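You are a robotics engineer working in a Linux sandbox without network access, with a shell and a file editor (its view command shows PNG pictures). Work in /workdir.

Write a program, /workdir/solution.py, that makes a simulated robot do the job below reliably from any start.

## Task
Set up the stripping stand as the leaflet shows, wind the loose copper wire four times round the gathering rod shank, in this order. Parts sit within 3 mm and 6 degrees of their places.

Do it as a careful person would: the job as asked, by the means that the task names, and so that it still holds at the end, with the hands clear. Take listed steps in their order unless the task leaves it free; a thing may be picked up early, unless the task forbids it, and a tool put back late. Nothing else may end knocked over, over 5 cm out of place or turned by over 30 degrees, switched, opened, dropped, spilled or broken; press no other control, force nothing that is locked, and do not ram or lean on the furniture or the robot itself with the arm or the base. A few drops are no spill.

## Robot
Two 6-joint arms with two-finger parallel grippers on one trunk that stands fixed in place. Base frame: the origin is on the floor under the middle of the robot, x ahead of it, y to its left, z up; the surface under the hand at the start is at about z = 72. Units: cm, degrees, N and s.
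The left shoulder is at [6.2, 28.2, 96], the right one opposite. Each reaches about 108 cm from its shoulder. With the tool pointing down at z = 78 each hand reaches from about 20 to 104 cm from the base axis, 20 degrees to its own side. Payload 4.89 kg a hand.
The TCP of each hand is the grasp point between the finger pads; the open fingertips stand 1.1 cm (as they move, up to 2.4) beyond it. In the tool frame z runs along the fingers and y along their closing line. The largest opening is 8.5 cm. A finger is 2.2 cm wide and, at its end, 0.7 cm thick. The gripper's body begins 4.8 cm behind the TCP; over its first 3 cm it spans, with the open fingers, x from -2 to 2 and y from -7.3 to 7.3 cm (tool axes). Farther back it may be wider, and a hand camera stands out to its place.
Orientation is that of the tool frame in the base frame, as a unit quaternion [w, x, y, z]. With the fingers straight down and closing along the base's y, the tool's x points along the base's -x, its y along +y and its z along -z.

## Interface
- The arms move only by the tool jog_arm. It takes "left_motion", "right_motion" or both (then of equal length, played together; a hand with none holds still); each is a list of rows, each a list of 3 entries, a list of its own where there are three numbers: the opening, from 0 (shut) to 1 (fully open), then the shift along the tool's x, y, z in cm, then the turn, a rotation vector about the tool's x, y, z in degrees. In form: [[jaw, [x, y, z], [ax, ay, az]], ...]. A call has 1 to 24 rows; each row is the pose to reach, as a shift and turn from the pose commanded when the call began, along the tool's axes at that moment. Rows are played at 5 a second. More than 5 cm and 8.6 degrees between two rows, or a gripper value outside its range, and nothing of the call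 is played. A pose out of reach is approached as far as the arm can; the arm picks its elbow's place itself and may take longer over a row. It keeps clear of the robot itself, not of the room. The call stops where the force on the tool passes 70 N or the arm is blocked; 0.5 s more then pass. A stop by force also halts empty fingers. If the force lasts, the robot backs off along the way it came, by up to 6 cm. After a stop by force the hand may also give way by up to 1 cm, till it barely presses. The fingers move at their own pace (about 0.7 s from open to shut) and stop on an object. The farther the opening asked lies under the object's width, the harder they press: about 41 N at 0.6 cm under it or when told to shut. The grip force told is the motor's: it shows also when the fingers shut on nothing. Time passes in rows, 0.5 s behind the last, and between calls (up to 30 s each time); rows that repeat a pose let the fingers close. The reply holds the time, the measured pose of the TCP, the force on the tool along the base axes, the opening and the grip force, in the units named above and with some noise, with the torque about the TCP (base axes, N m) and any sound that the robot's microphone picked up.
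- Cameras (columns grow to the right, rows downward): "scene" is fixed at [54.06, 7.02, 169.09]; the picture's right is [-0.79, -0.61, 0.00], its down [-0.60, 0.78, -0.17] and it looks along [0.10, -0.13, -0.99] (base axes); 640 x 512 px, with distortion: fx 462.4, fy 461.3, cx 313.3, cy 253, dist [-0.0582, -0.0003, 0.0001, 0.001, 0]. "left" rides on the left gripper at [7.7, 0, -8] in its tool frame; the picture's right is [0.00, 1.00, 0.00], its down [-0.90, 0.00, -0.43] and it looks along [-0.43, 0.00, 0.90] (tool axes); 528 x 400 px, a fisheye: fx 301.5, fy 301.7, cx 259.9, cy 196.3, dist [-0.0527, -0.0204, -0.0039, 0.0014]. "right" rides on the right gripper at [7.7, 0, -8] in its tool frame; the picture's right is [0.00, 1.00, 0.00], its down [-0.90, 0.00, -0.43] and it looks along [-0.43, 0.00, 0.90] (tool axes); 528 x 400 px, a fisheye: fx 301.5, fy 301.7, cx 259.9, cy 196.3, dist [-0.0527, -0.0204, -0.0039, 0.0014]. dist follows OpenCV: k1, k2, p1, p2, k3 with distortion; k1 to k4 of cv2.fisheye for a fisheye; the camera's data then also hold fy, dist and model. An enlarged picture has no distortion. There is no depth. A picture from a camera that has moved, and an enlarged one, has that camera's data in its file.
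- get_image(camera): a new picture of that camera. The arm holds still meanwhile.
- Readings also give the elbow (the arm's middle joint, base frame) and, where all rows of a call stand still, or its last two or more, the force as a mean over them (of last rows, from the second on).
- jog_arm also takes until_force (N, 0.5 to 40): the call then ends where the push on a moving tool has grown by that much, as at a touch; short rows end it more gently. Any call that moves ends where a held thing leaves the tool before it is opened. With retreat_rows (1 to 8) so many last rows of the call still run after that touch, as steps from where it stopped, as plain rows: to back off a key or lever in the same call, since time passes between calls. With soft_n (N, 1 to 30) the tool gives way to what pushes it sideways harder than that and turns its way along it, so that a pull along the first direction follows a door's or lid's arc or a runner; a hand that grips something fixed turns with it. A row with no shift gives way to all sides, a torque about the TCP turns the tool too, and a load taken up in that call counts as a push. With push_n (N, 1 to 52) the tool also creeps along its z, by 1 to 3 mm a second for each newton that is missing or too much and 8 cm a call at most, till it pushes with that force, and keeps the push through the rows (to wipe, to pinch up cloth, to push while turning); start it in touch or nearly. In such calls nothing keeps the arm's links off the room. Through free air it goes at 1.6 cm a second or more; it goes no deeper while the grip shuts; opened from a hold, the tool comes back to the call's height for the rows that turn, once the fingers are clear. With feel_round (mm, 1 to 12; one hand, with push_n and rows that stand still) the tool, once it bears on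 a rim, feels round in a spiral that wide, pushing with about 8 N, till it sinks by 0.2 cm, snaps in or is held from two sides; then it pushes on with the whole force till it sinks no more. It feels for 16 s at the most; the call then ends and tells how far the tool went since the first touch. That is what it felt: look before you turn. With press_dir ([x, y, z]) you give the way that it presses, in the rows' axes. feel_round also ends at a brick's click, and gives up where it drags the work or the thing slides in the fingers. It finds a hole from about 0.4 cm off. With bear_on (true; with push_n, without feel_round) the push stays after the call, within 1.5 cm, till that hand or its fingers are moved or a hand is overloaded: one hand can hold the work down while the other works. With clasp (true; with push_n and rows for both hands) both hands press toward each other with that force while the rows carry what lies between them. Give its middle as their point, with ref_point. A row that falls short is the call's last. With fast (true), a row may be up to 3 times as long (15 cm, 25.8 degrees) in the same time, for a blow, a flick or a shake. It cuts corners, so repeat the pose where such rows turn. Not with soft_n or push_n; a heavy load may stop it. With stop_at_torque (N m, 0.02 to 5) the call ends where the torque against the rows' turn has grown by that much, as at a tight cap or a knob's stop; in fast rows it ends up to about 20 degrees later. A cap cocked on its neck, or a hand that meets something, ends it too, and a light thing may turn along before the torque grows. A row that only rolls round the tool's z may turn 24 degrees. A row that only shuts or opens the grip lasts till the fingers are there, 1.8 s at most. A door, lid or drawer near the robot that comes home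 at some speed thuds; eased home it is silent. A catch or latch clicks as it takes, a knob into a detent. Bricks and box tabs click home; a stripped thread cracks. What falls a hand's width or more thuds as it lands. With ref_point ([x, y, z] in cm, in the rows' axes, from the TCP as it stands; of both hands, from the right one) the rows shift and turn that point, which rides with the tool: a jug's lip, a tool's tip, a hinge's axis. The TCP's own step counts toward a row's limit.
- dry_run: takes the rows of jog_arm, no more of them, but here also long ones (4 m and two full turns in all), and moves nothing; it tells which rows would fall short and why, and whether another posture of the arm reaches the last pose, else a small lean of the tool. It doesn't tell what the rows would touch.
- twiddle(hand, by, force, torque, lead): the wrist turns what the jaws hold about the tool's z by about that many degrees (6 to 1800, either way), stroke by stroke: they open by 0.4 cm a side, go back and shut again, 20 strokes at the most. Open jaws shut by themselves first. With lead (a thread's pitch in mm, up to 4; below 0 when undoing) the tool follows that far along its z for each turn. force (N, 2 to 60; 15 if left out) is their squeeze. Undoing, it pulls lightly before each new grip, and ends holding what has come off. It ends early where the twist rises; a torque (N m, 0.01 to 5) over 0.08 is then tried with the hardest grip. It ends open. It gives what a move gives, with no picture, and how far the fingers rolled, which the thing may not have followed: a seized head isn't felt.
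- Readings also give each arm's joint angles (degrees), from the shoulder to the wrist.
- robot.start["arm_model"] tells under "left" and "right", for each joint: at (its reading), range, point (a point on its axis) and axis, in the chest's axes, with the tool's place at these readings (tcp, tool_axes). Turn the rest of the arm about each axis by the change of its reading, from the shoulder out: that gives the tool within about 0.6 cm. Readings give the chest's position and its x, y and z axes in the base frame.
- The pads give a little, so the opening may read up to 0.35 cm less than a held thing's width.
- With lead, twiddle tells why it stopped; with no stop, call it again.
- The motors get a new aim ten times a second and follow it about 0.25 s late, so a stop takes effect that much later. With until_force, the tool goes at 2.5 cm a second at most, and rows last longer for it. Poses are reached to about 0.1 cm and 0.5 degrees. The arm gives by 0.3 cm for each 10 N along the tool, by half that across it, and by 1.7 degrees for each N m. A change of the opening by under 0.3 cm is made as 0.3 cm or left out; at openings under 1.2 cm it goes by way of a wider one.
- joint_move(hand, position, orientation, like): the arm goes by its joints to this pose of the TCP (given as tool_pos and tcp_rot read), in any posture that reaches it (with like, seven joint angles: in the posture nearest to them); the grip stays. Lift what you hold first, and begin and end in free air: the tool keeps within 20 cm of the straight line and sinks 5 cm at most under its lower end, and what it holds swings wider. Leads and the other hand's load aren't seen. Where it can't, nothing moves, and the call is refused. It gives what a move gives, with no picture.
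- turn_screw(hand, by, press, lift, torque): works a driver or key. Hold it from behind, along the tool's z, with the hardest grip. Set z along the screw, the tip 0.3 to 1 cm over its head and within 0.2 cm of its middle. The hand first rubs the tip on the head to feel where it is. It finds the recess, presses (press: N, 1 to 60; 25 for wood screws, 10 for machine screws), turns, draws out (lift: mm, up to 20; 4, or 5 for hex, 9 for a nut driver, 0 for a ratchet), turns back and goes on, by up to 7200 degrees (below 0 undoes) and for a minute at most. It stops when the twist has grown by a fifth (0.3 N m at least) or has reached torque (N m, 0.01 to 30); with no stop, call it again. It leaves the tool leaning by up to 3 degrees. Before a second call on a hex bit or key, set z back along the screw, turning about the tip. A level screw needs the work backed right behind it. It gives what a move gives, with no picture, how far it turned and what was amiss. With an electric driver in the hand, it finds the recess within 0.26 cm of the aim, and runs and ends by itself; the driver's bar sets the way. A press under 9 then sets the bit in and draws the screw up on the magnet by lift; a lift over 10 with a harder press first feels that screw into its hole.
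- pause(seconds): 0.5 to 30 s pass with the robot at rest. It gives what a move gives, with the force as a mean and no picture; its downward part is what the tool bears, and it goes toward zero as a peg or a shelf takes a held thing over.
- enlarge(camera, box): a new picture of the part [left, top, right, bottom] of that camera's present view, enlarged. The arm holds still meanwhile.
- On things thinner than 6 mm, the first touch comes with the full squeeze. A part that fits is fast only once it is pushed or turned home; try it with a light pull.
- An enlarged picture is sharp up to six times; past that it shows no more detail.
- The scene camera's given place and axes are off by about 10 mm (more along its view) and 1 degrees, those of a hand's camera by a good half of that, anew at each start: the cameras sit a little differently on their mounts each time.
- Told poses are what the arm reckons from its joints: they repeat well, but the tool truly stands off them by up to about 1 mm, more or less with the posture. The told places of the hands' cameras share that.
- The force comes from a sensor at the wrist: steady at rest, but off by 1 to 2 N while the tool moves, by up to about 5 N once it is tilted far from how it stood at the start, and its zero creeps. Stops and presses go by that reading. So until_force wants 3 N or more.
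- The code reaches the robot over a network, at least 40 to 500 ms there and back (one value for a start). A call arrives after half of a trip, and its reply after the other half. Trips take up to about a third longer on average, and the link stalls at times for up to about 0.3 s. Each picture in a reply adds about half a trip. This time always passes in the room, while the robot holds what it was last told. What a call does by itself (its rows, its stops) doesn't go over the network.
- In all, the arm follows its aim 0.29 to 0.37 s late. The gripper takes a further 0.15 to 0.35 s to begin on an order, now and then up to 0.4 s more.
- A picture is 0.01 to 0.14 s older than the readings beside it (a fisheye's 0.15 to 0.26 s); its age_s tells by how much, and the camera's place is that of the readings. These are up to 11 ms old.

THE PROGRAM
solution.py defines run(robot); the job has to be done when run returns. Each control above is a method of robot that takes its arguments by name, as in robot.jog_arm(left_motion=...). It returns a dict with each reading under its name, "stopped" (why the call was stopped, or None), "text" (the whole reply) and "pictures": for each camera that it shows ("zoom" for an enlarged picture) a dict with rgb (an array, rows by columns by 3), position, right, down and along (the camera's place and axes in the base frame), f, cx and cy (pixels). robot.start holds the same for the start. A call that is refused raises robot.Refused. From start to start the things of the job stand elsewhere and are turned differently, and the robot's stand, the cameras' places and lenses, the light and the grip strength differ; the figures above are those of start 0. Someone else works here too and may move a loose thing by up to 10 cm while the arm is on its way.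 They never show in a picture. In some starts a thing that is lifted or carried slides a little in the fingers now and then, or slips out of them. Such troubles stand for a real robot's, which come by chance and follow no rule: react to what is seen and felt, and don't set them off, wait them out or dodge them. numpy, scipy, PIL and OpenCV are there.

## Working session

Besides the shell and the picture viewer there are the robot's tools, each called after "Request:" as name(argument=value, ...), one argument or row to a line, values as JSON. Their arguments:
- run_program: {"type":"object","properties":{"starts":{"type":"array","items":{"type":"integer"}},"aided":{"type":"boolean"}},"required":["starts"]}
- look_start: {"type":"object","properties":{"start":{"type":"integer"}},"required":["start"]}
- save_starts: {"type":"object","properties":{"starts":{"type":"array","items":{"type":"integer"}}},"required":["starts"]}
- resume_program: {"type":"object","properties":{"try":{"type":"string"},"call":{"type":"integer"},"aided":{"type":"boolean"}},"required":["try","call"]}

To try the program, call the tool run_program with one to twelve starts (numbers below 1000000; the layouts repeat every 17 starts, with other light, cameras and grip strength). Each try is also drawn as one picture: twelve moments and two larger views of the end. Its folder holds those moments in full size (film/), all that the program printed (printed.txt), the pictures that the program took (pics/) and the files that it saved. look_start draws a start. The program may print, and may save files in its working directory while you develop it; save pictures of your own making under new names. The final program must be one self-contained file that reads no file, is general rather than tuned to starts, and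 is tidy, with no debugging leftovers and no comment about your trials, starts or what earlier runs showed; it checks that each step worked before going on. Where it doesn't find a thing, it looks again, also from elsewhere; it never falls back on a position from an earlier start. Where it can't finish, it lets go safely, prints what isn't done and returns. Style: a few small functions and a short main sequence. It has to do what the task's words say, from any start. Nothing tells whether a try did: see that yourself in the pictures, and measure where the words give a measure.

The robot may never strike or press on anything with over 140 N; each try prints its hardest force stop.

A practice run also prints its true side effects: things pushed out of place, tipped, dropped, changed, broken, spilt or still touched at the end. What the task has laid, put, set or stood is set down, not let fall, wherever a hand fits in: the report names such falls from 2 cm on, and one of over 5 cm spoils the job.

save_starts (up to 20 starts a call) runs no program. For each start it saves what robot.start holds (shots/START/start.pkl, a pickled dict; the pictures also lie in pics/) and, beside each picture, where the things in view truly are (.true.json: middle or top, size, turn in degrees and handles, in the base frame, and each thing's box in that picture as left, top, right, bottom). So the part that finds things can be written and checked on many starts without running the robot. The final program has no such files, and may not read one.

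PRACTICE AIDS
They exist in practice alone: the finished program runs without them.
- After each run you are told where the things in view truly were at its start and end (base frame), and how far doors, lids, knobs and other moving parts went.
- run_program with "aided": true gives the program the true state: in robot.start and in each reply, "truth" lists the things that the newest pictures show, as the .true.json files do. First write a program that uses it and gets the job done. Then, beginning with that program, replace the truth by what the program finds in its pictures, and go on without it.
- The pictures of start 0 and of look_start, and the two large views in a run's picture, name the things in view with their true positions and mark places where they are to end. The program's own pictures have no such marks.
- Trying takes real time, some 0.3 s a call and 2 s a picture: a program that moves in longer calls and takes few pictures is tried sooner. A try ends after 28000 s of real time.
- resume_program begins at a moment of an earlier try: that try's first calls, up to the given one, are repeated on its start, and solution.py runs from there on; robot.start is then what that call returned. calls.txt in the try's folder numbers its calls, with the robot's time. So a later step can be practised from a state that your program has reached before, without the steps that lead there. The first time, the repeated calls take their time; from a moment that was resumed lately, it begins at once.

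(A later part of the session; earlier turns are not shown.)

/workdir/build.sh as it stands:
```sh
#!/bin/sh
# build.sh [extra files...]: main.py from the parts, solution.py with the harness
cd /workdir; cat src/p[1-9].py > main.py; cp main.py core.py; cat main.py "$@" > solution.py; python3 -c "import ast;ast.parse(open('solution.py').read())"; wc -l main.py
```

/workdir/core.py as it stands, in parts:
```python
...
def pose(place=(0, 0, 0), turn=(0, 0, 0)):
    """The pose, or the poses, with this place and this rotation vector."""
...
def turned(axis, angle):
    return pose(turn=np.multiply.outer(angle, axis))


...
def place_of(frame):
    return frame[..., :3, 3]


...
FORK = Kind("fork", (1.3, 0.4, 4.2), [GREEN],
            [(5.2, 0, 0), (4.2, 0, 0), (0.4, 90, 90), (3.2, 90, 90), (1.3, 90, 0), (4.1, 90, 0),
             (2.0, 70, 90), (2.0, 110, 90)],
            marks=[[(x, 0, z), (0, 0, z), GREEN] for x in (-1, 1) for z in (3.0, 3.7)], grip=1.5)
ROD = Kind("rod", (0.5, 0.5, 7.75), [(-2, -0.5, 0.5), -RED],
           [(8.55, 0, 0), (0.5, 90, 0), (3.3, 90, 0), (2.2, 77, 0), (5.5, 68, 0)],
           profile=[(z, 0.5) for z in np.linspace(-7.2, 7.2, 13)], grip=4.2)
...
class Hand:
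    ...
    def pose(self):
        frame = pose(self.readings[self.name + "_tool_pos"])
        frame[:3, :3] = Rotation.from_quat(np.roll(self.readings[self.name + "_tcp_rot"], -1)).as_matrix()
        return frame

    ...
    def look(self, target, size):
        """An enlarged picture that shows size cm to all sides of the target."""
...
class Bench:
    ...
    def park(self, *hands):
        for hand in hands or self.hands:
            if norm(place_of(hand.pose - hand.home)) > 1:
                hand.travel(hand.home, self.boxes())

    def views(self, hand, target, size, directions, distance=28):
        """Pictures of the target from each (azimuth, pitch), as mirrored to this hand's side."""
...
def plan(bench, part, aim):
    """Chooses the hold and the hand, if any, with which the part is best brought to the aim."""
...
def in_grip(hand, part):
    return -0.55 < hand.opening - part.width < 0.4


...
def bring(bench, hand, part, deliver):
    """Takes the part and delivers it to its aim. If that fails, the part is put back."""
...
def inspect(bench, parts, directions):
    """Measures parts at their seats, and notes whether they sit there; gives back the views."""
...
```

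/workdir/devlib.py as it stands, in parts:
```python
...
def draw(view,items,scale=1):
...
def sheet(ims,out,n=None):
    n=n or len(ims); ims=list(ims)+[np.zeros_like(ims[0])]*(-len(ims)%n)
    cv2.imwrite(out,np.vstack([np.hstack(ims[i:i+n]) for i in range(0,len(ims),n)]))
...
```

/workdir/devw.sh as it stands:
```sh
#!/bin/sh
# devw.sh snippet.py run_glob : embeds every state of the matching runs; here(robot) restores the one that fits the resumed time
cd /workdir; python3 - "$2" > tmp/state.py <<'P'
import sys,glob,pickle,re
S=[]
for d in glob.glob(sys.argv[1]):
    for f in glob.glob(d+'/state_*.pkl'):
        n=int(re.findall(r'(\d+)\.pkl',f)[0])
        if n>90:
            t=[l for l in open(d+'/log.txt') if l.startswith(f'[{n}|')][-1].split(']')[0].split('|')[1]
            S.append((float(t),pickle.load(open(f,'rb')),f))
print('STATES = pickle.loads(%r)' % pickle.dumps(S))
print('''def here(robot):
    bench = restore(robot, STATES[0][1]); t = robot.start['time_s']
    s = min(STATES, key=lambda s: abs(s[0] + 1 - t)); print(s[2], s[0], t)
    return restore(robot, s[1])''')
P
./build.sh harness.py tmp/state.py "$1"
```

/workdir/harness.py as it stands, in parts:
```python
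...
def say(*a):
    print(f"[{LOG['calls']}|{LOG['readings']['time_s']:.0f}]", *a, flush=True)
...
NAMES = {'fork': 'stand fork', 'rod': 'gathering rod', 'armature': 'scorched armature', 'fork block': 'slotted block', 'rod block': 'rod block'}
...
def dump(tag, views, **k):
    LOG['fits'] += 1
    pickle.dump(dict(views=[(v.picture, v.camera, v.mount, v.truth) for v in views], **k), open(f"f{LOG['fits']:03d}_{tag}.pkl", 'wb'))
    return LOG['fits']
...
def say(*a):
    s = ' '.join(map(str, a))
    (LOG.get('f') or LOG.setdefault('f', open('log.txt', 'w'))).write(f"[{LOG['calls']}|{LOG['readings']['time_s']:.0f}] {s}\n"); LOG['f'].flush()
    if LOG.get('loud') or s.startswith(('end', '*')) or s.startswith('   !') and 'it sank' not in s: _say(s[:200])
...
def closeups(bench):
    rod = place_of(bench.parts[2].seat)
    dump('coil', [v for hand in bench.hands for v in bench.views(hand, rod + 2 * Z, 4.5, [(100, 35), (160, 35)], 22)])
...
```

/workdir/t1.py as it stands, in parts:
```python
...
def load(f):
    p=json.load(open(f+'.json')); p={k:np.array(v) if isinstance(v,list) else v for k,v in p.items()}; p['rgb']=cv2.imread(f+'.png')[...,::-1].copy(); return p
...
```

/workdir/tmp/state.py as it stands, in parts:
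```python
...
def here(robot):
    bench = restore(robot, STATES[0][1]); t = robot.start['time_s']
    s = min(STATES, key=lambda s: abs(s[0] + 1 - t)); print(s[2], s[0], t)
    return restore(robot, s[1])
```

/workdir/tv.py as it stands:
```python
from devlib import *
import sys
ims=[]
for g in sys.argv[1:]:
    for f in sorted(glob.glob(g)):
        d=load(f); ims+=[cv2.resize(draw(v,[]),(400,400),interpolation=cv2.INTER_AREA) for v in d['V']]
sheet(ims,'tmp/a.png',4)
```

View /workdir/tmp/b.png

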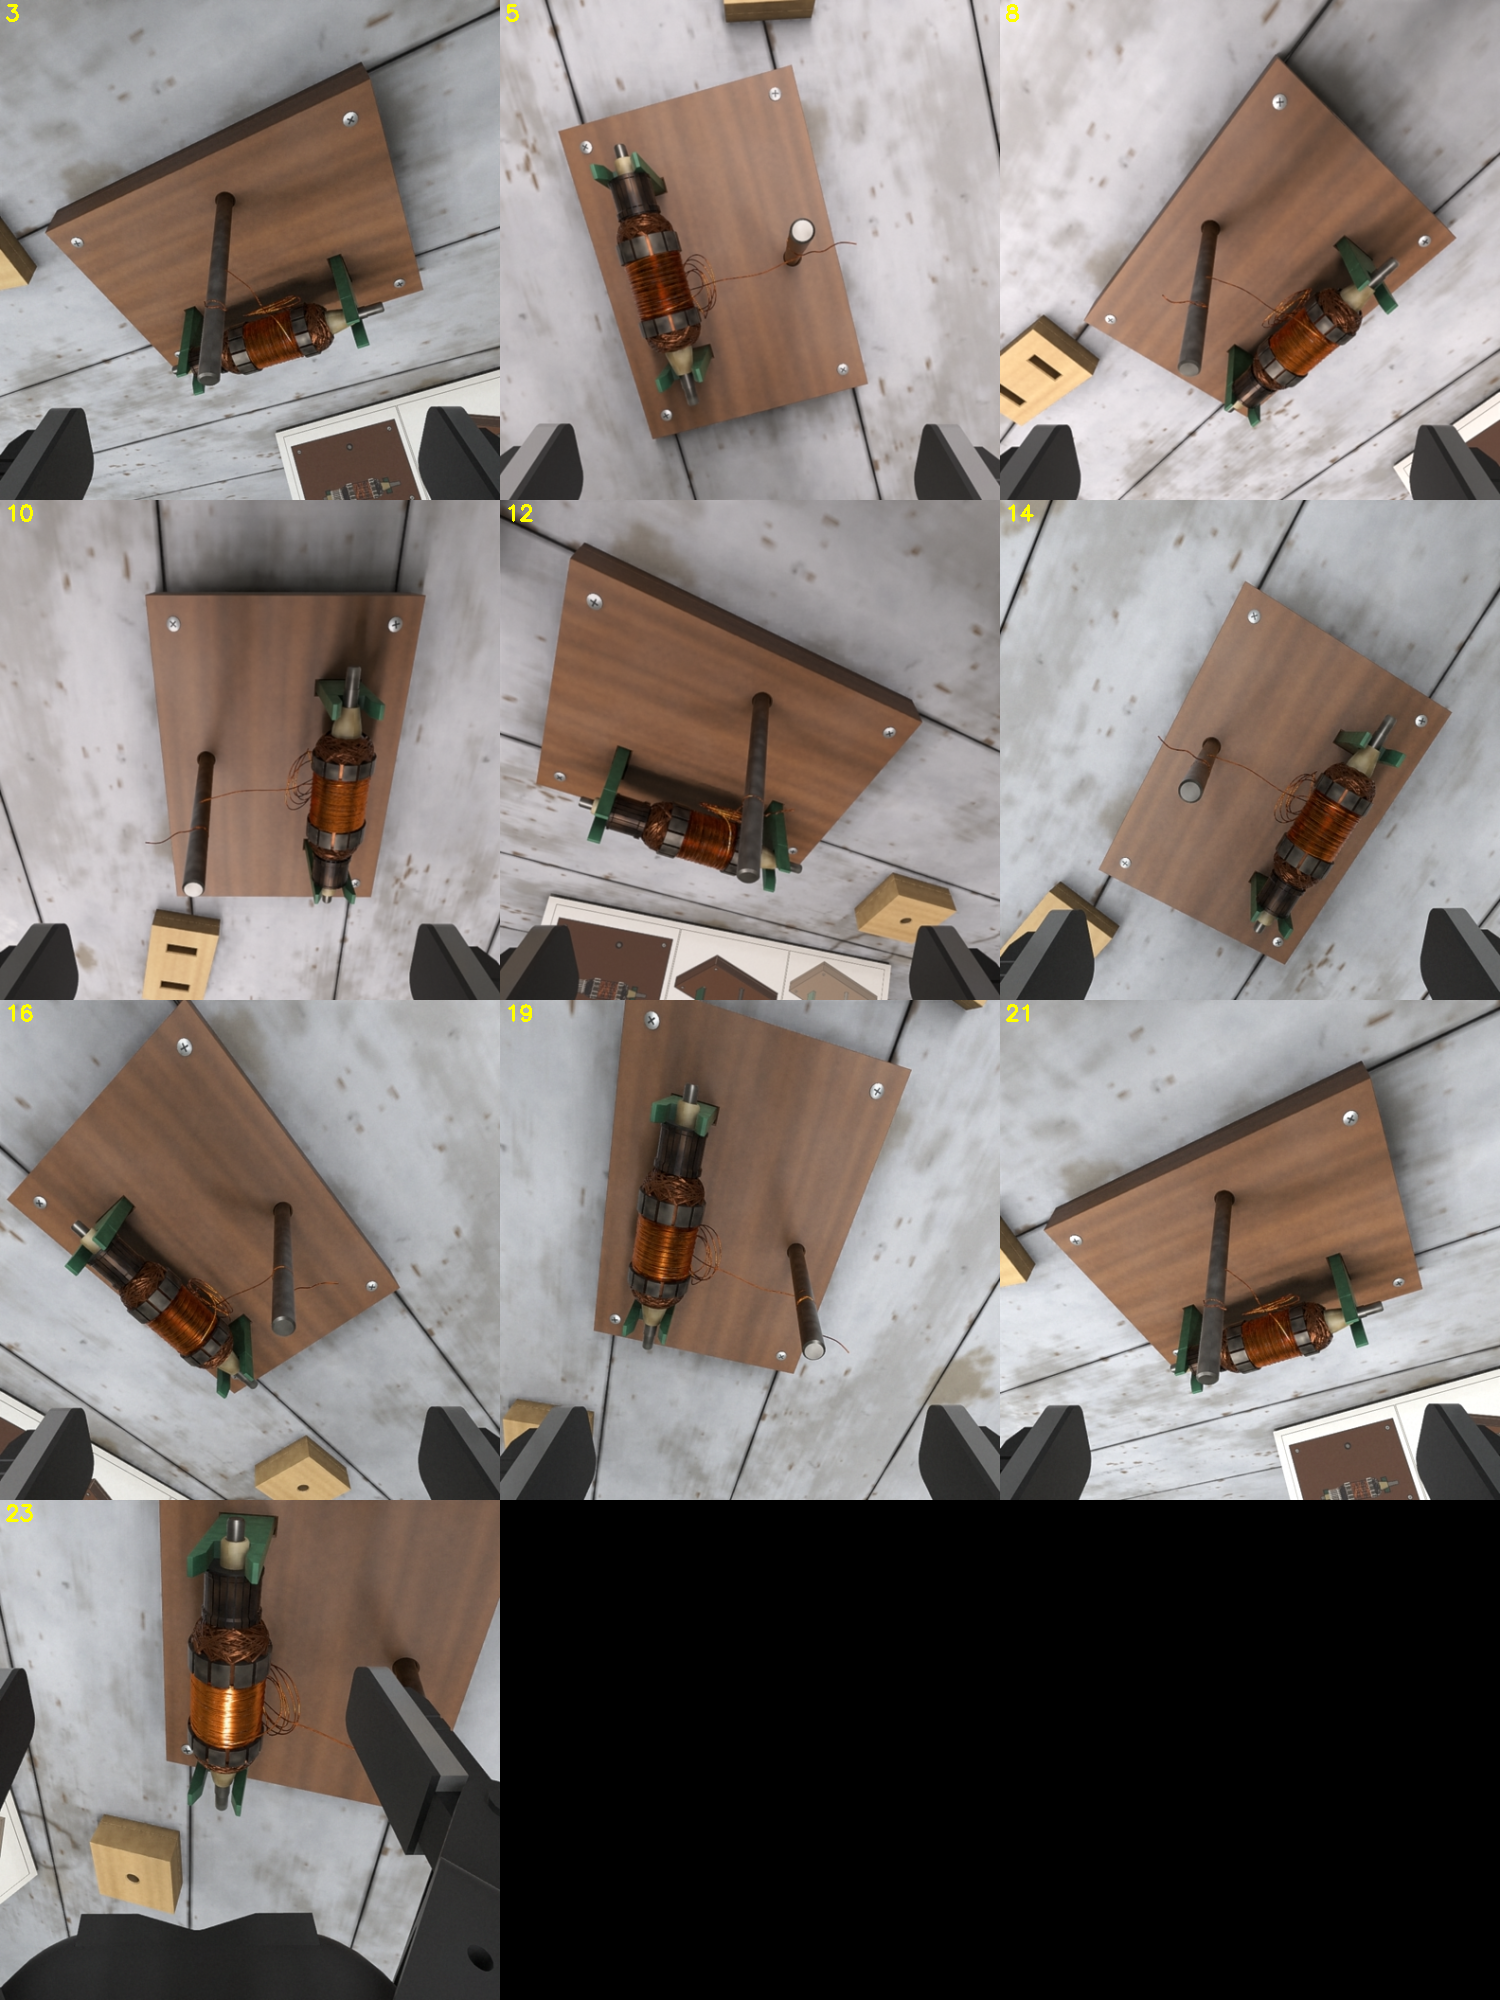

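View /workdir/tmp/a.png

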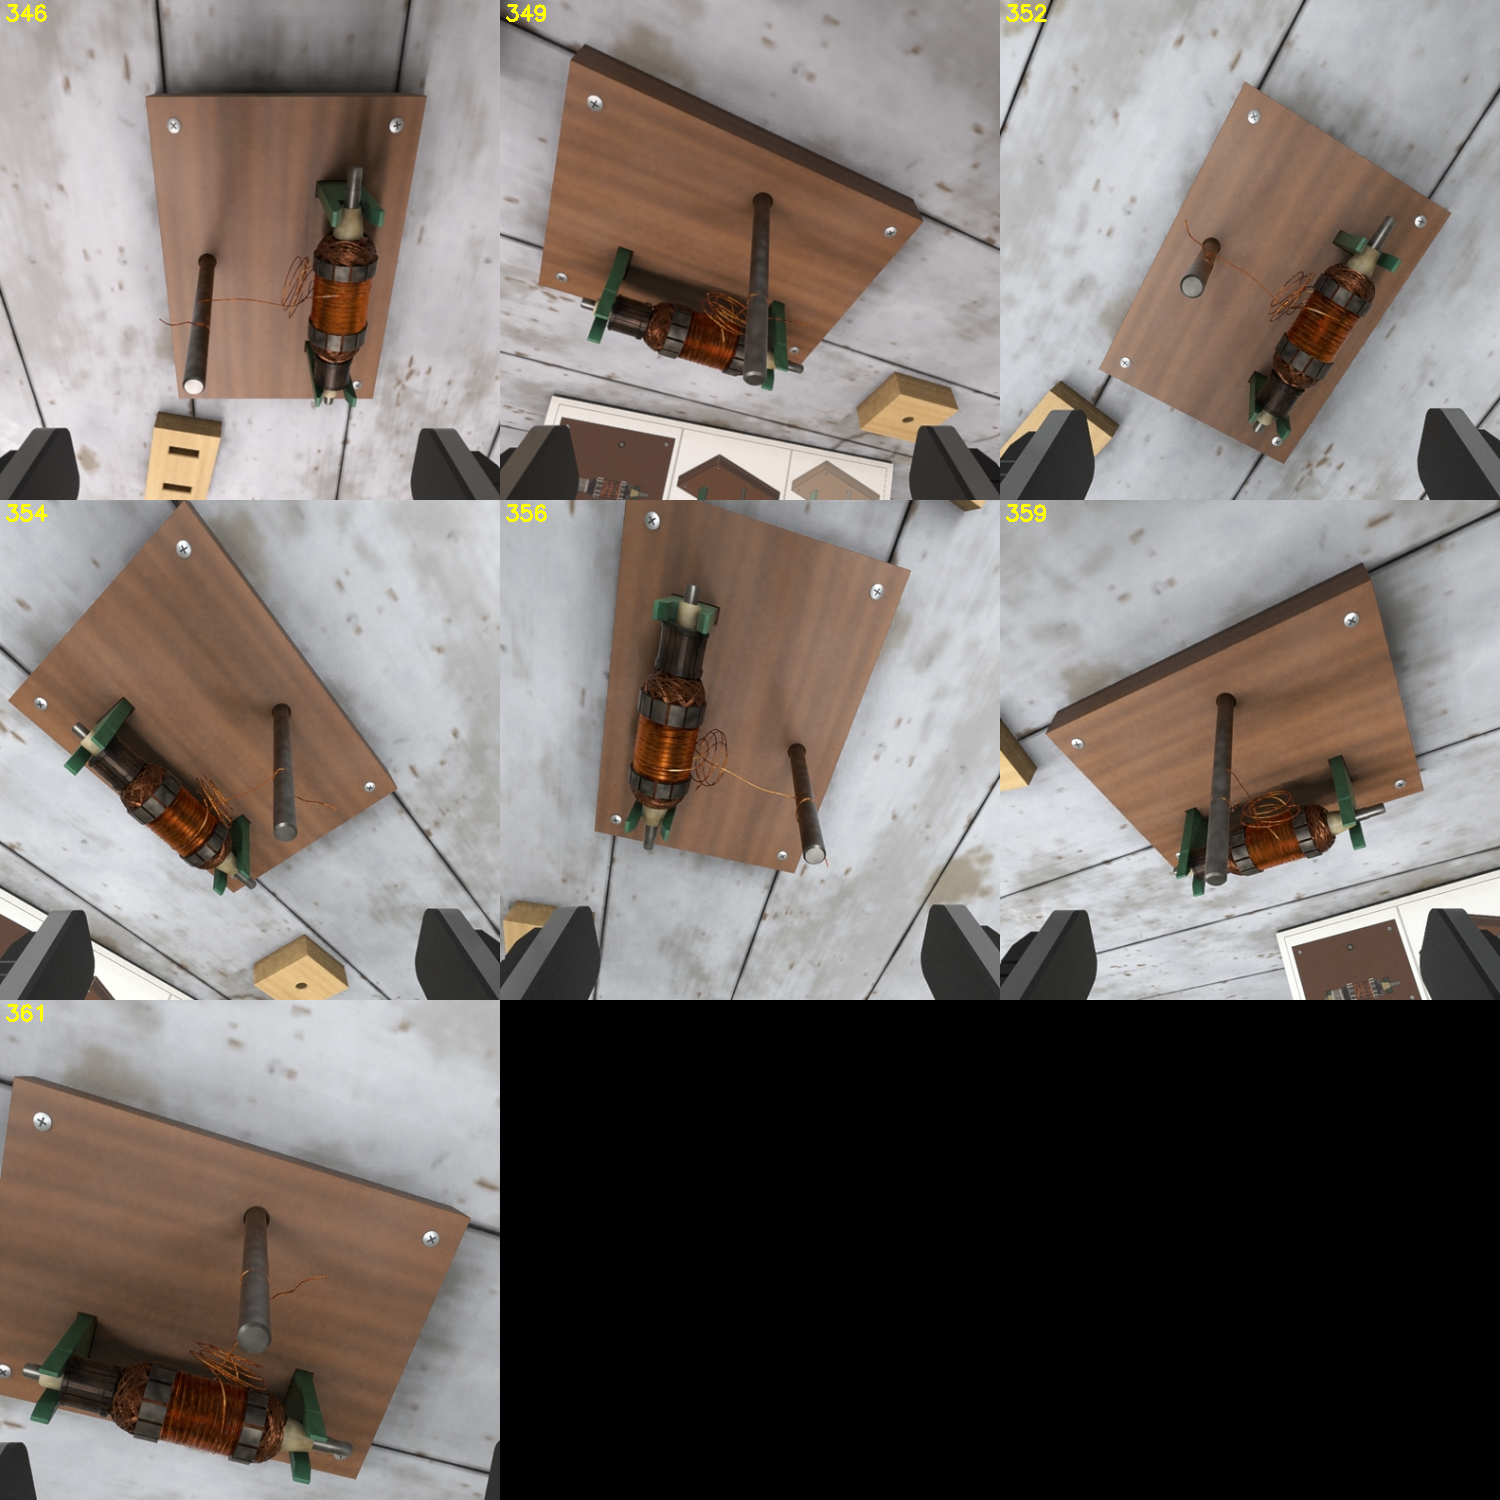

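```bash
cd /workdir && cat > tmp/snip3.py <<'E'
def show(bench, hand, tag):
    r = hand.robot.get_image(camera='scene'); t = r['truth']; out = []
    for p in bench.parts:
        c = min([x for x in t if x['name'] == NAMES[p.kind.name]], key=lambda x: norm(x['centre'] - place_of(p.seat)), default=None)
        out.append('-' if c is None else '%.2f,%.2f/%s' % (*(c['centre'] - place_of(p.seat))[:2], c.get('tilt')))
    say('*', tag, *out[2:])
def _run(robot):
    bench = here(robot)
    *forks, rod, armature = bench.parts
    try:
        for k in range(5):
            inspect(bench, bench.parts, [(130, 62)])
            hand = plan(bench, armature, armature.seat @ turned(Z, -36))
            bring(bench, hand, armature, reseat); show(bench, hand, 'arm')
            inspect(bench, bench.parts, [(130, 62)])
            hand = plan(bench, rod, rod.seat)
            bring(bench, hand, rod, reseat)
            for j in range(3):
                v = hand.look(place_of(rod.seat), 10); t = [x for x in v.truth if x['name'] in ('gathering rod', 'scorched armature')]
                say('* rod', j, [(x['centre'][:2], x.get('tilt')) for x in t]); hand.readings.update(robot.pause(seconds=10))
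    finally:
        closeups(bench); bench.park()
E
./devw.sh tmp/snip3.py 'runs/037_start62'
```

```text
1141 main.py
```

Request:
resume_program(
  try="runs/037_start62",
  call=244,
  aided=true,
)

```text
start 62: the program ran to its end; ended at 836 s after 63 calls; force stops 0; side effects: none; picture: runs/042_start62/film.png
truly, at the start (base frame, cm): stand fork middle [75.4, -22.7, 77.2], turned -101.0 degrees; stand fork middle [74.5, -27.6, 77.2], turned -101.0 degrees; gathering rod middle [95.1, 20.4, 80.5], turned -88.0 degrees; scorched armature middle [74.5, 11.9, 73.8], turned 48.0 degrees; loose copper wire middle [72.4, 10.3, 73.6]; gathering rod shank top [95.1, 20.4, 80.5], turned -88.0 degrees; slotted block middle [75.0, -25.2, 73.1], turned -101.0 degrees
truly, at the end (base frame, cm): stand fork middle [87.3, 0.8, 77.0], turned -90.0 degrees; stand fork middle [87.3, -10.9, 77.0], turned -90.0 degrees; gathering rod middle [79.1, -4.2, 80.6], turned -86.0 degrees; scorched armature middle [87.2, -4.7, 79.6], turned -90.0 degrees; loose copper wire middle [83.9, -3.7, 80.0]; gathering rod shank top [79.1, -4.2, 80.6], turned -31.0 degrees; slotted block middle [75.1, -25.3, 73.1], turned -102.0 degrees
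runs/037_start62/state_98.pkl 667.0 667.9
[8|685] * seen 0.08,0.09 0.08,0.01 0.31,-0.28 -0.13,-0.22 true 0.30,-0.24 -0.10,-0.22
[18|704] * arm 0.30,-0.24/3 -0.00,-0.02/179
[24|722] * seen 0.12,-0.09 0.19,0.01 0.30,-0.25 -0.07,-0.05 true 0.30,-0.24 -0.00,-0.02
[34|739] * rod 0 [([79.1, -4.0], 3), ([87.3, -4.7], 179)]
[36|750] * rod 1 [([79.1, -4.0], 3), ([87.3, -4.7], 179)]
[38|761] * rod 2 [([79.1, -4.0], 3), ([87.3, -4.7], 179)]
[45|788] * seen 0.08,-0.02 0.18,-0.03 0.33,-0.00 -0.38,-0.21 true 0.30,0.06 -0.00,-0.22
hand, part)
    ~~~~^^^^^^^^^^^^^^^^^^^
  File "solution.py", line 712, in take
    check_grip(hand, part)
    ~~~~~~~~~~^^^^^^^^^^^^
  File "solution.py", line 721, in check_grip
    raise Trouble(f"the {part.kind.name} is not in the fingers")
<run_path>.Trouble: the armature is not in the fingers

[63|836] end real 136s pictures 16
```

```bash
cd /workdir && cat runs/042_start62/log.txt | cut -c1-220; python3 tv.py 'runs/042_start62/*coil.pkl' 'runs/042_start62/*refine.pkl'; python3 - <<'E'
import pickle,glob
for d in ('037','040','041'):
  for f in sorted(glob.glob(f'/workdir/runs/{d}_start62/f*.pkl')):
    D=pickle.load(open(f,'rb')); t=[x for v in D['views'] for x in (v[3] or [])]
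    o=[]
    for n in ('gathering rod','scorched armature'):
        c=[x for x in t if x['name']==n]; o.append((c[0]['centre'],c[0].get('tilt'),c[0].get('yaw')) if c else None)
    print(d,f.split('/')[-1],D.get('kind'),*o)
E
```

```text
[8|685] * seen 0.08,0.09 0.08,0.01 0.31,-0.28 -0.13,-0.22 true 0.30,-0.24 -0.10,-0.22
[8|685] plan right w 2.4 pick yaw 92 lean [  6. -29.   0.] place yaw 90 lean [ 6.  6. -0.] 0.0s
[10|689]   fit1 armature [0.52] moved [-0.13  0.04 -0.02] [0.8 0.  0.3] err [-0.15  0.05 -0.02] true yaw -90.0 tilt 152
[12|695]   feel right short 0.02 [-0.5, 0.9, -0.7] 4.43
[15|701]   feel right short 0.64 [0.1, -0.5, -1.9] 2.33
[18|704] * arm 0.30,-0.24/3 -0.00,-0.02/179
[24|722] * seen 0.12,-0.09 0.19,0.01 0.30,-0.25 -0.07,-0.05 true 0.30,-0.24 -0.00,-0.02
[24|722] plan right w 1.0 pick yaw 17 lean [ 2.  2. -0.] place yaw 15 lean [ 0.  0. -0.] 0.0s
[26|725]   fit2 rod [0.65] moved [0.11 0.07 0.02] [ 0.5 -1.7  1.2] err [ 0.11  0.06 -0.03] true yaw -81.0 tilt 3
[28|731]   feel right short 0.05 [0.7, -0.1, 0.2] 2.08
[31|736]   feel right short 0.51 [0.8, 0.0, 0.1] 0.99
[34|739] * rod 0 [([79.1, -4.0], 3), ([87.3, -4.7], 179)]
[36|750] * rod 1 [([79.1, -4.0], 3), ([87.3, -4.7], 179)]
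[38|761] * rod 2 [([79.1, -4.0], 3), ([87.3, -4.7], 179)]
[45|788] * seen 0.08,-0.02 0.18,-0.03 0.33,-0.00 -0.38,-0.21 true 0.30,0.06 -0.00,-0.22
[45|788] plan right w 2.4 pick yaw 87 lean [  4. -29.   0.] place yaw 90 lean [ 6.  6. -0.] 0.0s
[47|792]   fit3 armature [0.63] moved [ 0.27  0.2  -0.02] [2.2 0.1 3.1] err [-0.11  0.21 -0.02] true yaw -91.0 tilt 179
[49|798]   feel right short 0.09 [1.4, 1.3, 1.6] 4.5
[63|836] end real 136s pictures 16
037 f001_wire.pkl None ([78.8, -4.0, 80.5], 0, -99.0) ([87.4, -4.5, 79.6], 1, -90.0)
037 f002_held.pkl None ([78.8, -4.4, 80.6], 3, -100.0) ([87.2, -4.8, 79.6], 143, -90.0)
037 f003_held.pkl None ([79.2, -3.9, 80.6], 3, -101.0) ([87.2, -4.8, 79.6], 144, -90.0)
037 f004_held.pkl None ([79.1, -4.3, 80.6], 3, -101.0) ([87.1, -4.8, 79.6], 144, -90.0)
037 f005_held.pkl None ([79.1, -3.9, 80.6], 3, -101.0) ([87.2, -4.8, 79.6], 145, -90.0)
037 f006_held.pkl None ([79.1, -4.3, 80.6], 3, -101.0) ([87.1, -4.7, 79.6], 147, -90.0)
037 f007_held.pkl None ([79.1, -3.8, 80.6], 3, -101.0) ([87.2, -4.7, 79.6], 146, -90.0)
037 f008_held.pkl None ([79.1, -4.2, 80.6], 3, -101.0) ([87.1, -4.7, 79.6], 148, -90.0)
037 f009_refine.pkl armature ([79.1, -4.3, 80.6], 3, -79.0) ([87.2, -4.7, 79.6], 152, -90.0)
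037 f010_refine.pkl rod ([79.1, -4.1, 80.6], 3, -86.0) ([87.3, -4.6, 79.6], 162, -90.0)
037 f011_refine.pkl armature ([79.1, -4.0, 80.6], 3, -87.0) ([87.2, -4.7, 79.6], 161, -91.0)
037 f012_refine.pkl rod ([79.0, -4.2, 80.6], 3, -87.0) ([87.3, -4.6, 79.6], 170, -90.0)
037 f013_refine.pkl rod ([79.1, -4.1, 80.6], 3, -87.0) ([87.2, -4.7, 79.6], 168, -91.0)
037 f014_refine.pkl armature ([79.1, -4.1, 80.6], 3, -87.0) ([87.2, -4.8, 79.6], 165, -90.0)
037 f015_refine.pkl rod ([79.1, -4.2, 80.6], 3, -87.0) ([87.3, -4.5, 79.6], 172, -90.0)
037 f016_refine.pkl armature ([79.1, -4.1, 80.6], 2, -87.0) ([87.2, -4.6, 79.6], 175, -91.0)
037 f017_refine.pkl rod ([79.0, -4.2, 80.6], 3, -86.0) ([87.3, -4.5, 79.6], 179, -90.0)
037 f018_refine.pkl rod ([79.0, -4.2, 80.6], 2, -87.0) ([87.2, -4.7, 79.6], 179, -91.0)
037 f019_refine.pkl rod ([79.0, -4.2, 80.6], 3, -87.0) ([87.2, -4.7, 79.6], 179, -91.0)
037 f020_wire.pkl None ([79.0, -4.1, 80.6], 2, -88.0) ([87.2, -4.7, 79.6], 179, -91.0)
037 f021_coil.pkl None ([79.0, -4.1, 80.6], 2, -88.0) ([87.2, -4.7, 79.6], 179, -91.0)
040 f001_refine.pkl armature ([79.1, -4.3, 80.6], 3, -79.0) ([87.2, -4.7, 79.6], 152, -90.0)
040 f002_refine.pkl rod ([79.1, -4.2, 80.6], 3, -81.0) ([87.2, -4.6, 79.6], 161, -89.0)
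040 f003_refine.pkl armature ([79.1, -4.0, 80.6], 3, -84.0) ([87.2, -4.7, 79.6], 159, -91.0)
040 f004_refine.pkl rod ([79.0, -4.3, 80.6], 3, -84.0) ([87.2, -4.6, 79.6], 162, -90.0)
040 f005_refine.pkl armature ([79.1, -4.2, 80.6], 3, -85.0) ([87.2, -4.7, 79.6], 162, -91.0)
040 f006_refine.pkl rod ([79.0, -4.3, 80.6], 3, -85.0) ([87.3, -4.6, 79.6], 171, -90.0)
040 f007_refine.pkl armature ([79.1, -4.2, 80.6], 3, -84.0) ([87.2, -4.7, 79.6], 162, -90.0)
040 f008_refine.pkl rod ([79.1, -4.2, 80.6], 3, -84.0) ([87.3, -4.5, 79.6], 173, -89.0)
040 f009_refine.pkl armature ([79.1, -4.2, 80.6], 3, -84.0) ([87.2, -4.7, 79.6], 162, -90.0)
040 f010_refine.pkl rod ([79.0, -4.3, 80.6], 3, -83.0) ([87.2, -4.6, 79.6], 168, -90.0)
040 f011_wire.pkl None ([78.9, -4.1, 80.6], 1, -85.0) ([87.2, -4.7, 79.6], 171, -91.0)
040 f012_coil.pkl None ([78.9, -4.1, 80.6], 1, -85.0) ([87.2, -4.7, 79.6], 171, -91.0)
041 f001_refine.pkl armature ([79.1, -4.3, 80.6], 3, -79.0) ([87.2, -4.7, 79.6], 152, -90.0)
041 f002_refine.pkl rod ([79.1, -4.2, 80.6], 3, -82.0) ([87.3, -4.5, 79.6], 160, -89.0)
041 f003_refine.pkl armature ([79.1, -4.1, 80.6], 3, -85.0) ([87.2, -4.6, 79.6], 159, -90.0)
041 f004_refine.pkl rod ([79.0, -4.2, 80.6], 3, -86.0) ([87.2, -4.6, 79.6], 177, -90.0)
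041 f005_refine.pkl rod ([79.1, -4.1, 80.6], 3, -87.0) ([87.2, -4.6, 79.6], 179, -91.0)
041 f006_refine.pkl rod ([79.1, -4.2, 80.6], 3, -86.0) ([87.2, -4.7, 79.6], 179, -91.0)
041 f007_refine.pkl armature ([79.1, -4.1, 80.6], 2, -86.0) ([87.2, -4.7, 79.6], 179, -91.0)
041 f008_refine.pkl rod ([79.1, -4.2, 80.6], 3, -86.0) ([87.2, -4.6, 79.6], 180, -90.0)
041 f009_refine.pkl rod ([79.1, -4.2, 80.6], 3, -87.0) ([87.2, -4.6, 79.6], 180, -91.0)
041 f010_refine.pkl rod ([79.1, -4.1, 80.6], 2, -85.0) ([87.2, -4.7, 79.6], 179, -91.0)
041 f011_refine.pkl armature ([79.0, -4.2, 80.6], 2, -85.0) ([87.2, -4.7, 79.6], 180, -91.0)
041 f012_refine.pkl rod ([79.1, -4.2, 80.6], 3, -85.0) ([87.2, -4.7, 79.6], 165, -90.0)
041 f013_coil.pkl None ([79.0, -4.2, 80.6], 2, -87.0) ([87.2, -4.8, 79.6], 164, -90.0)
```

View /workdir/tmp/a.png

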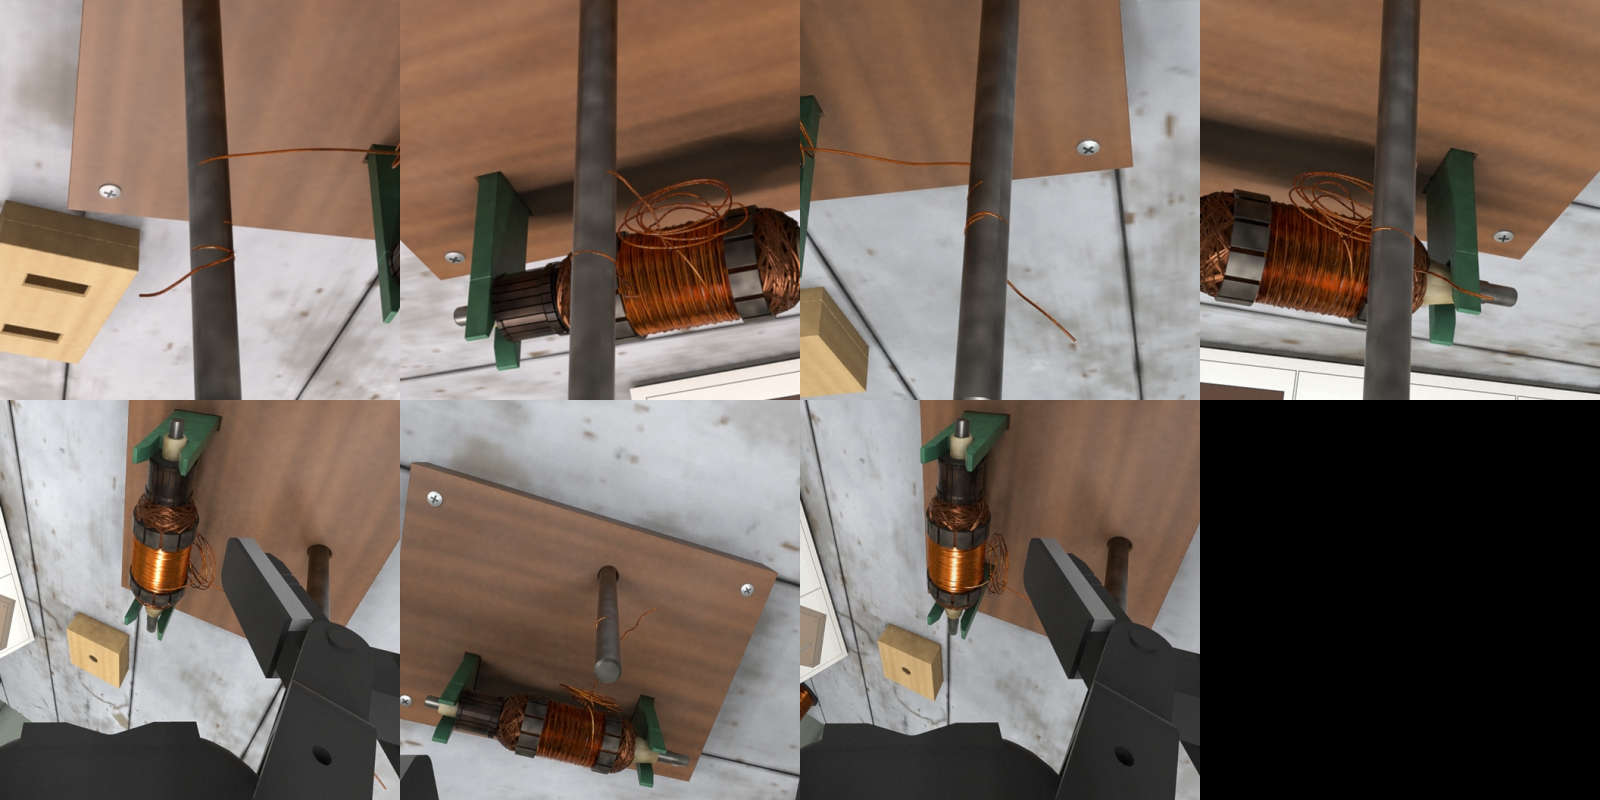

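```bash
cd /workdir && cat > tmp/snip3.py <<'E'
def show(bench, tag):
    r = bench.hands[0].robot.get_image(camera='scene'); t = r['truth']; out = []
    for p in bench.parts:
        c = min([x for x in t if x['name'] == NAMES[p.kind.name]], key=lambda x: norm(x['centre'] - place_of(p.seat)), default=None)
        out.append('-' if c is None else '%.2f,%.2f/%s' % (*(c['centre'] - place_of(p.seat))[:2], c.get('tilt')))
        if c is not None and p.kind is not FORK:
            d = (c['centre'] - place_of(p.seat)) * (1, 1, 0)
            p.pose = pose(place_of(p.seat) + d, np.cross(Z, d) * 8.5 * (p.kind is ROD)) @ pose(-place_of(p.seat)) @ p.seat
    say('*', tag, *out[2:])
def _run(robot):
    bench = here(robot)
    *forks, rod, armature = bench.parts
    try:
        show(bench, 'start')
        for k in range(5):
            hand = plan(bench, armature, armature.seat @ turned(Z, -30))
            bring(bench, hand, armature, reseat); show(bench, 'arm')
            hand = plan(bench, rod, rod.seat)
            bring(bench, hand, rod, reseat); show(bench, 'rod')
            dump('side', bench.views(hand, place_of(rod.seat) + 4 * X, 7, [(90, 25)], 25)); show(bench, 'later')
    finally:
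        closeups(bench); bench.park()
E
./devw.sh tmp/snip3.py 'runs/037_start62'
```

```text
1141 main.py
```

Request:
resume_program(
  try="runs/037_start62",
  call=244,
  aided=true,
)

```text
start 62: the program ran to its end; ended at 764 s after 47 calls; force stops 0; side effects: none; picture: runs/043_start62/film.png
truly, at the start (base frame, cm): stand fork middle [75.4, -22.7, 77.2], turned -101.0 degrees; stand fork middle [74.5, -27.6, 77.2], turned -101.0 degrees; gathering rod middle [95.1, 20.4, 80.5], turned -88.0 degrees; scorched armature middle [74.5, 11.9, 73.8], turned 48.0 degrees; loose copper wire middle [72.4, 10.3, 73.6]; gathering rod shank top [95.1, 20.4, 80.5], turned -88.0 degrees; slotted block middle [75.0, -25.2, 73.1], turned -101.0 degrees
truly, at the end (base frame, cm): stand fork middle [87.3, 0.8, 77.0], turned -90.0 degrees; stand fork middle [87.3, -10.9, 77.0], turned -90.0 degrees; gathering rod middle [79.1, -4.2, 80.6], turned -90.0 degrees; scorched armature middle [87.2, -4.7, 79.6], turned -90.0 degrees; loose copper wire middle [83.9, -3.7, 80.0]; gathering rod shank top [79.1, -4.2, 80.6], turned -33.0 degrees; slotted block middle [75.1, -25.3, 73.1], turned -102.0 degrees
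runs/037_start62/state_98.pkl 667.0 667.9
[3|669] * start 0.30,-0.24/3 -0.10,-0.22/152
[14|691] * arm 0.30,-0.24/3 -0.00,-0.02/177
[24|709] * rod 0.30,-0.14/3 -0.10,-0.22/178
[28|716] * later 0.30,-0.14/3 -0.10,-0.22/178
hand, part)
    ~~~~^^^^^^^^^^^^^^^^^^^
  File "solution.py", line 712, in take
    check_grip(hand, part)
    ~~~~~~~~~~^^^^^^^^^^^^
  File "solution.py", line 721, in check_grip
    raise Trouble(f"the {part.kind.name} is not in the fingers")
<run_path>.Trouble: the armature is not in the fingers

[47|764] end real 82s pictures 8
```

```bash
cd /workdir && cat runs/043_start62/log.txt | cut -c1-200; tail -22 runs/043_start62/calls.txt | cut -c1-220; python3 tv.py 'runs/043_start62/*side.pkl'; ls runs/043_start62/film
```

```text
[3|669] * start 0.30,-0.24/3 -0.10,-0.22/152
[3|669] plan right w 2.4 pick yaw 90 lean [  0. -30.   0.] place yaw 90 lean [ 0.  0. -0.] 0.0s
[6|676]   fit1 armature [0.61] moved [-0.11  0.13 -0.02] [1.1 0.3 0.5] err [-0.11  0.13 -0.02] true yaw -90.0 tilt 152
[8|682]   feel right short 0.06 [-0.1, 0.8, -0.3] 4.43
[11|688]   feel right short 0.59 [-0.2, 0.1, -1.6] 2.33
[14|691] * arm 0.30,-0.24/3 -0.00,-0.02/177
[14|691] plan right w 1.0 pick yaw 15 lean [ 2.  3. -0.] place yaw 15 lean [ 0.  0. -0.] 0.0s
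[16|695]   fit2 rod [0.61] moved [0.05 0.03 0.01] [ 0.9 -2.1 -0.5] err [ 0.05  0.03 -0.04] true yaw -80.0 tilt 3
[18|701]   feel right short 0.03 [-0.1, -0.4, -0.1] 2.08
[21|706]   feel right short 0.45 [0.7, -0.3, 0.3] 0.99
[24|709] * rod 0.30,-0.14/3 -0.10,-0.22/178
[28|716] * later 0.30,-0.14/3 -0.10,-0.22/178
[28|716] plan right w 2.4 pick yaw 90 lean [  0. -30.   0.] place yaw 90 lean [ 0.  0. -0.] 0.0s
[30|720]   fit4 armature [0.61] moved [-0.07  0.16  0.05] [ 0.8  0.4 -0.1] err [-0.07  0.16  0.05] true yaw -91.0 tilt 178
[32|725]   feel right short 0.07 [0.0, 1.3, -0.9] 4.4
[47|764] end real 82s pictures 8
270 716.1 s jog_arm
271 716.2 s enlarge
272 716.4 s get_image
273 719.6 s jog_arm
274 719.7 s enlarge
275 721.4 s jog_arm
276 725.3 s jog_arm
277 726.8 s jog_arm
278 729.0 s jog_arm
279 730.8 s jog_arm
280 735.9 s jog_arm
281 736.8 s jog_arm
282 741.6 s jog_arm
283 741.7 s enlarge
284 746.1 s jog_arm
285 746.2 s enlarge
286 750.2 s jog_arm
287 755.4 s jog_arm
288 755.5 s enlarge
289 759.9 s jog_arm
290 760.0 s enlarge
291 763.9 s jog_arm
00_667s.png
01_669s.png
02_669s.png
03_691s.png
04_691s.png
05_709s.png
06_709s.png
07_716s.png
08_716s.png
09_755s.png
10_755s.png
11_764s.png
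```

View /workdir/runs/043_start62/film.png

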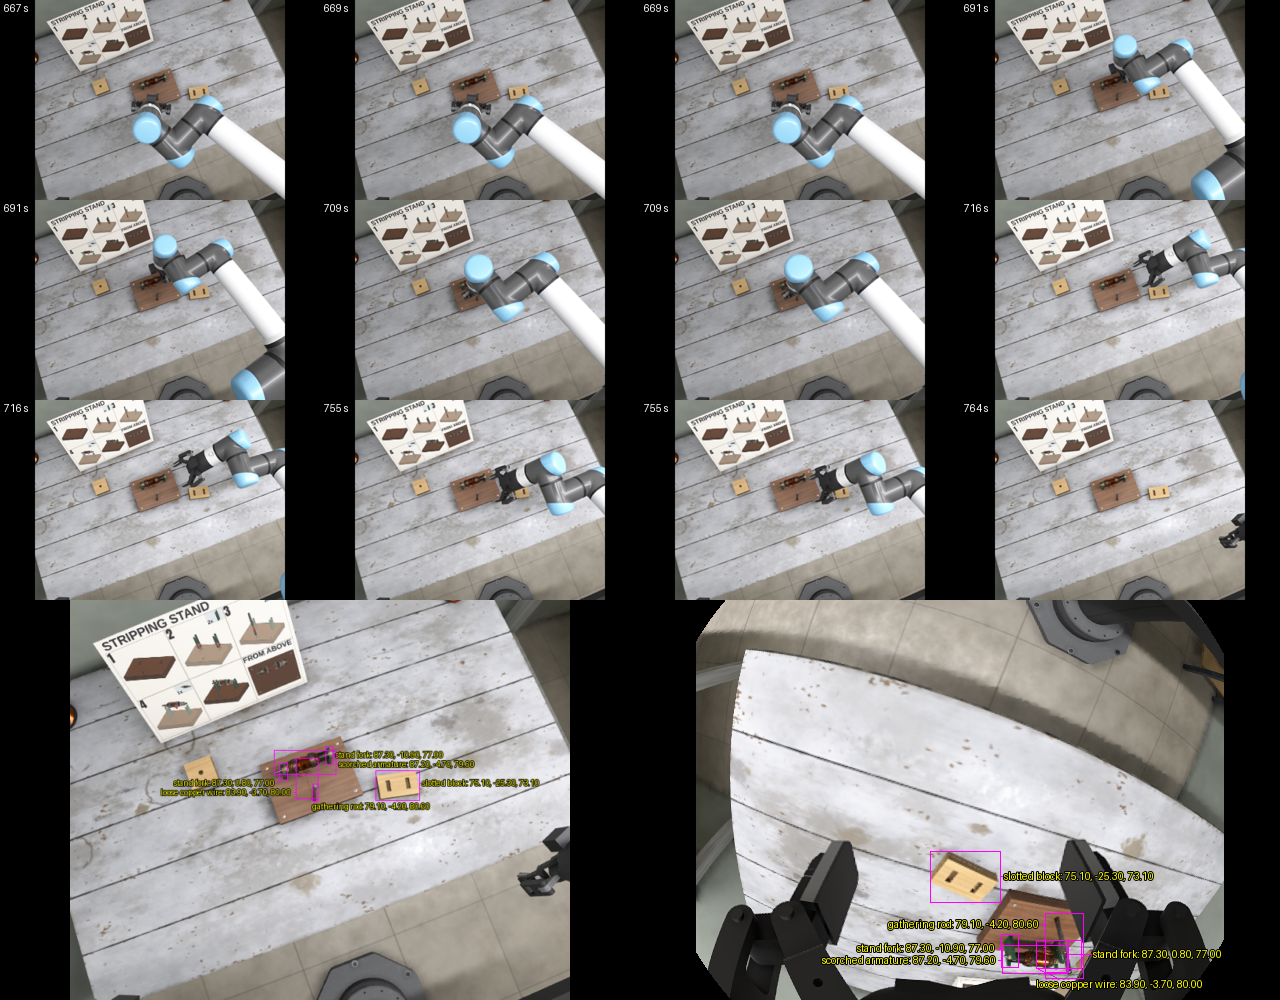

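```bash
cd /workdir && cat >> harness.py <<'E'
_check_grip = check_grip
def check_grip(hand, part):
    if not in_grip(hand, part): say('* opening', hand.opening, 'for', part.width)
    _check_grip(hand, part)
E
sed -i 's/^def _run(robot):/CLEAR_OF_WIRE[ARMATURE] = (4.55, (1.2, 1.2))\ndef _run(robot):/' tmp/snip3.py; ./devw.sh tmp/snip3.py 'runs/037_start62'
```

```text
1141 main.py
```

Request:
resume_program(
  try="runs/037_start62",
  call=244,
  aided=true,
)

```text
start 62: the program ran to its end; ended at 925 s after 136 calls; force stops 0; side effects: none; picture: runs/044_start62/film.png
truly, at the start (base frame, cm): stand fork middle [75.4, -22.7, 77.2], turned -101.0 degrees; stand fork middle [74.5, -27.6, 77.2], turned -101.0 degrees; gathering rod middle [95.1, 20.4, 80.5], turned -88.0 degrees; scorched armature middle [74.5, 11.9, 73.8], turned 48.0 degrees; loose copper wire middle [72.4, 10.3, 73.6]; gathering rod shank top [95.1, 20.4, 80.5], turned -88.0 degrees; slotted block middle [75.0, -25.2, 73.1], turned -101.0 degrees
truly, at the end (base frame, cm): stand fork middle [87.3, 0.8, 77.0], turned -90.0 degrees; stand fork middle [87.3, -10.9, 77.0], turned -90.0 degrees; gathering rod middle [79.1, -4.2, 80.6], turned -84.0 degrees; scorched armature middle [87.2, -4.6, 79.6], turned -90.0 degrees; loose copper wire middle [83.5, -3.8, 80.3]; gathering rod shank top [79.1, -4.2, 80.6], turned -25.0 degrees; slotted block middle [75.1, -25.3, 73.1], turned -102.0 degrees
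runs/037_start62/state_98.pkl 667.0 667.9
[3|669] * start 0.30,-0.24/3 -0.10,-0.22/152
[14|690] * arm 0.30,-0.24/3 -0.00,-0.12/175
[24|709] * rod 0.20,-0.14/3 -0.10,-0.22/176
[28|716] * later 0.20,-0.14/3 -0.10,-0.22/176
[38|734] * arm 0.30,-0.04/3 -0.10,-0.12/166
[48|752] * rod 0.30,-0.04/3 -0.10,-0.22/165
[52|760] * later 0.30,-0.04/3 -0.10,-0.22/165
[62|778] * arm 0.30,-0.14/3 -0.10,-0.12/148
[72|796] * rod 0.20,-0.04/2 -0.10,-0.22/150
[76|804] * later 0.20,-0.04/2 -0.10,-0.22/150
[86|822] * arm 0.30,-0.04/3 -0.10,-0.12/144
[96|840] * rod 0.30,-0.14/3 -0.10,-0.22/144
[100|848] * later 0.30,-0.14/3 -0.10,-0.22/144
[110|866] * arm 0.30,-0.14/3 -0.10,-0.12/137
[120|885] * rod 0.30,-0.14/3 -0.10,-0.12/137
[124|892] * later 0.30,-0.14/3 -0.10,-0.12/137
[136|925] end real 250s pictures 19
```

```bash
cd /workdir && grep feel runs/044_start62/log.txt | cut -c1-200; python3 - <<'E'
from devlib import *
ims=[]
for g in ('runs/044_start62/*side.pkl','runs/044_start62/*coil.pkl'):
    for f in sorted(glob.glob(g)):
        d=load(f); ims+=[cv2.resize(draw(v,[]),(560,560),interpolation=cv2.INTER_AREA) for v in d['V']]
sheet(ims,'tmp/a.png',3)
E
```

```text
[8|682]   feel right short 0.05 [-0.2, 1.4, -0.7] 4.43
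[11|687]   feel right short 0.53 [0.1, 0.4, -2.0] 2.33
[18|701]   feel right short 0.02 [0.4, 0.2, 0.2] 2.08
[21|706]   feel right short 0.49 [0.7, -0.2, 0.6] 0.99
[32|725]   feel right short 0.08 [-0.5, 1.1, -0.6] 4.4
[35|731]   feel right short 0.56 [0.4, 0.1, -2.3] 2.33
[42|744]   feel right short 0.10 [0.3, 0.1, 0.2] 2.08
[45|749]   feel right short 0.47 [0.3, 0.4, 0.5] 0.99
[56|769]   feel right short 0.04 [0.1, 1.3, -1.0] 4.43
[59|774]   feel right short 0.48 [0.1, 0.0, -1.7] 2.33
[66|788]   feel right short 0.04 [0.6, 0.4, 0.2] 2.11
[69|793]   feel right short 0.50 [1.0, 0.5, 0.3] 0.99
[80|812]   feel right short 0.05 [0.0, 1.4, -0.5] 4.5
[83|818]   feel right short 0.49 [0.1, 0.2, 0.4] 2.33
[90|832]   feel right short 0.04 [0.2, -0.2, 0.0] 2.11
[93|837]   feel right short 0.50 [0.3, 0.3, 0.3] 0.99
[104|857]   feel right short 0.06 [-0.4, 0.8, -0.4] 4.43
[107|863]   feel right short 0.47 [-0.4, 0.3, -2.4] 2.33
[114|877]   feel right short 0.02 [0.7, 0.1, 0.1] 2.08
[117|882]   feel right short 1.19 [0.6, 0.8, 0.2] 0.99
```

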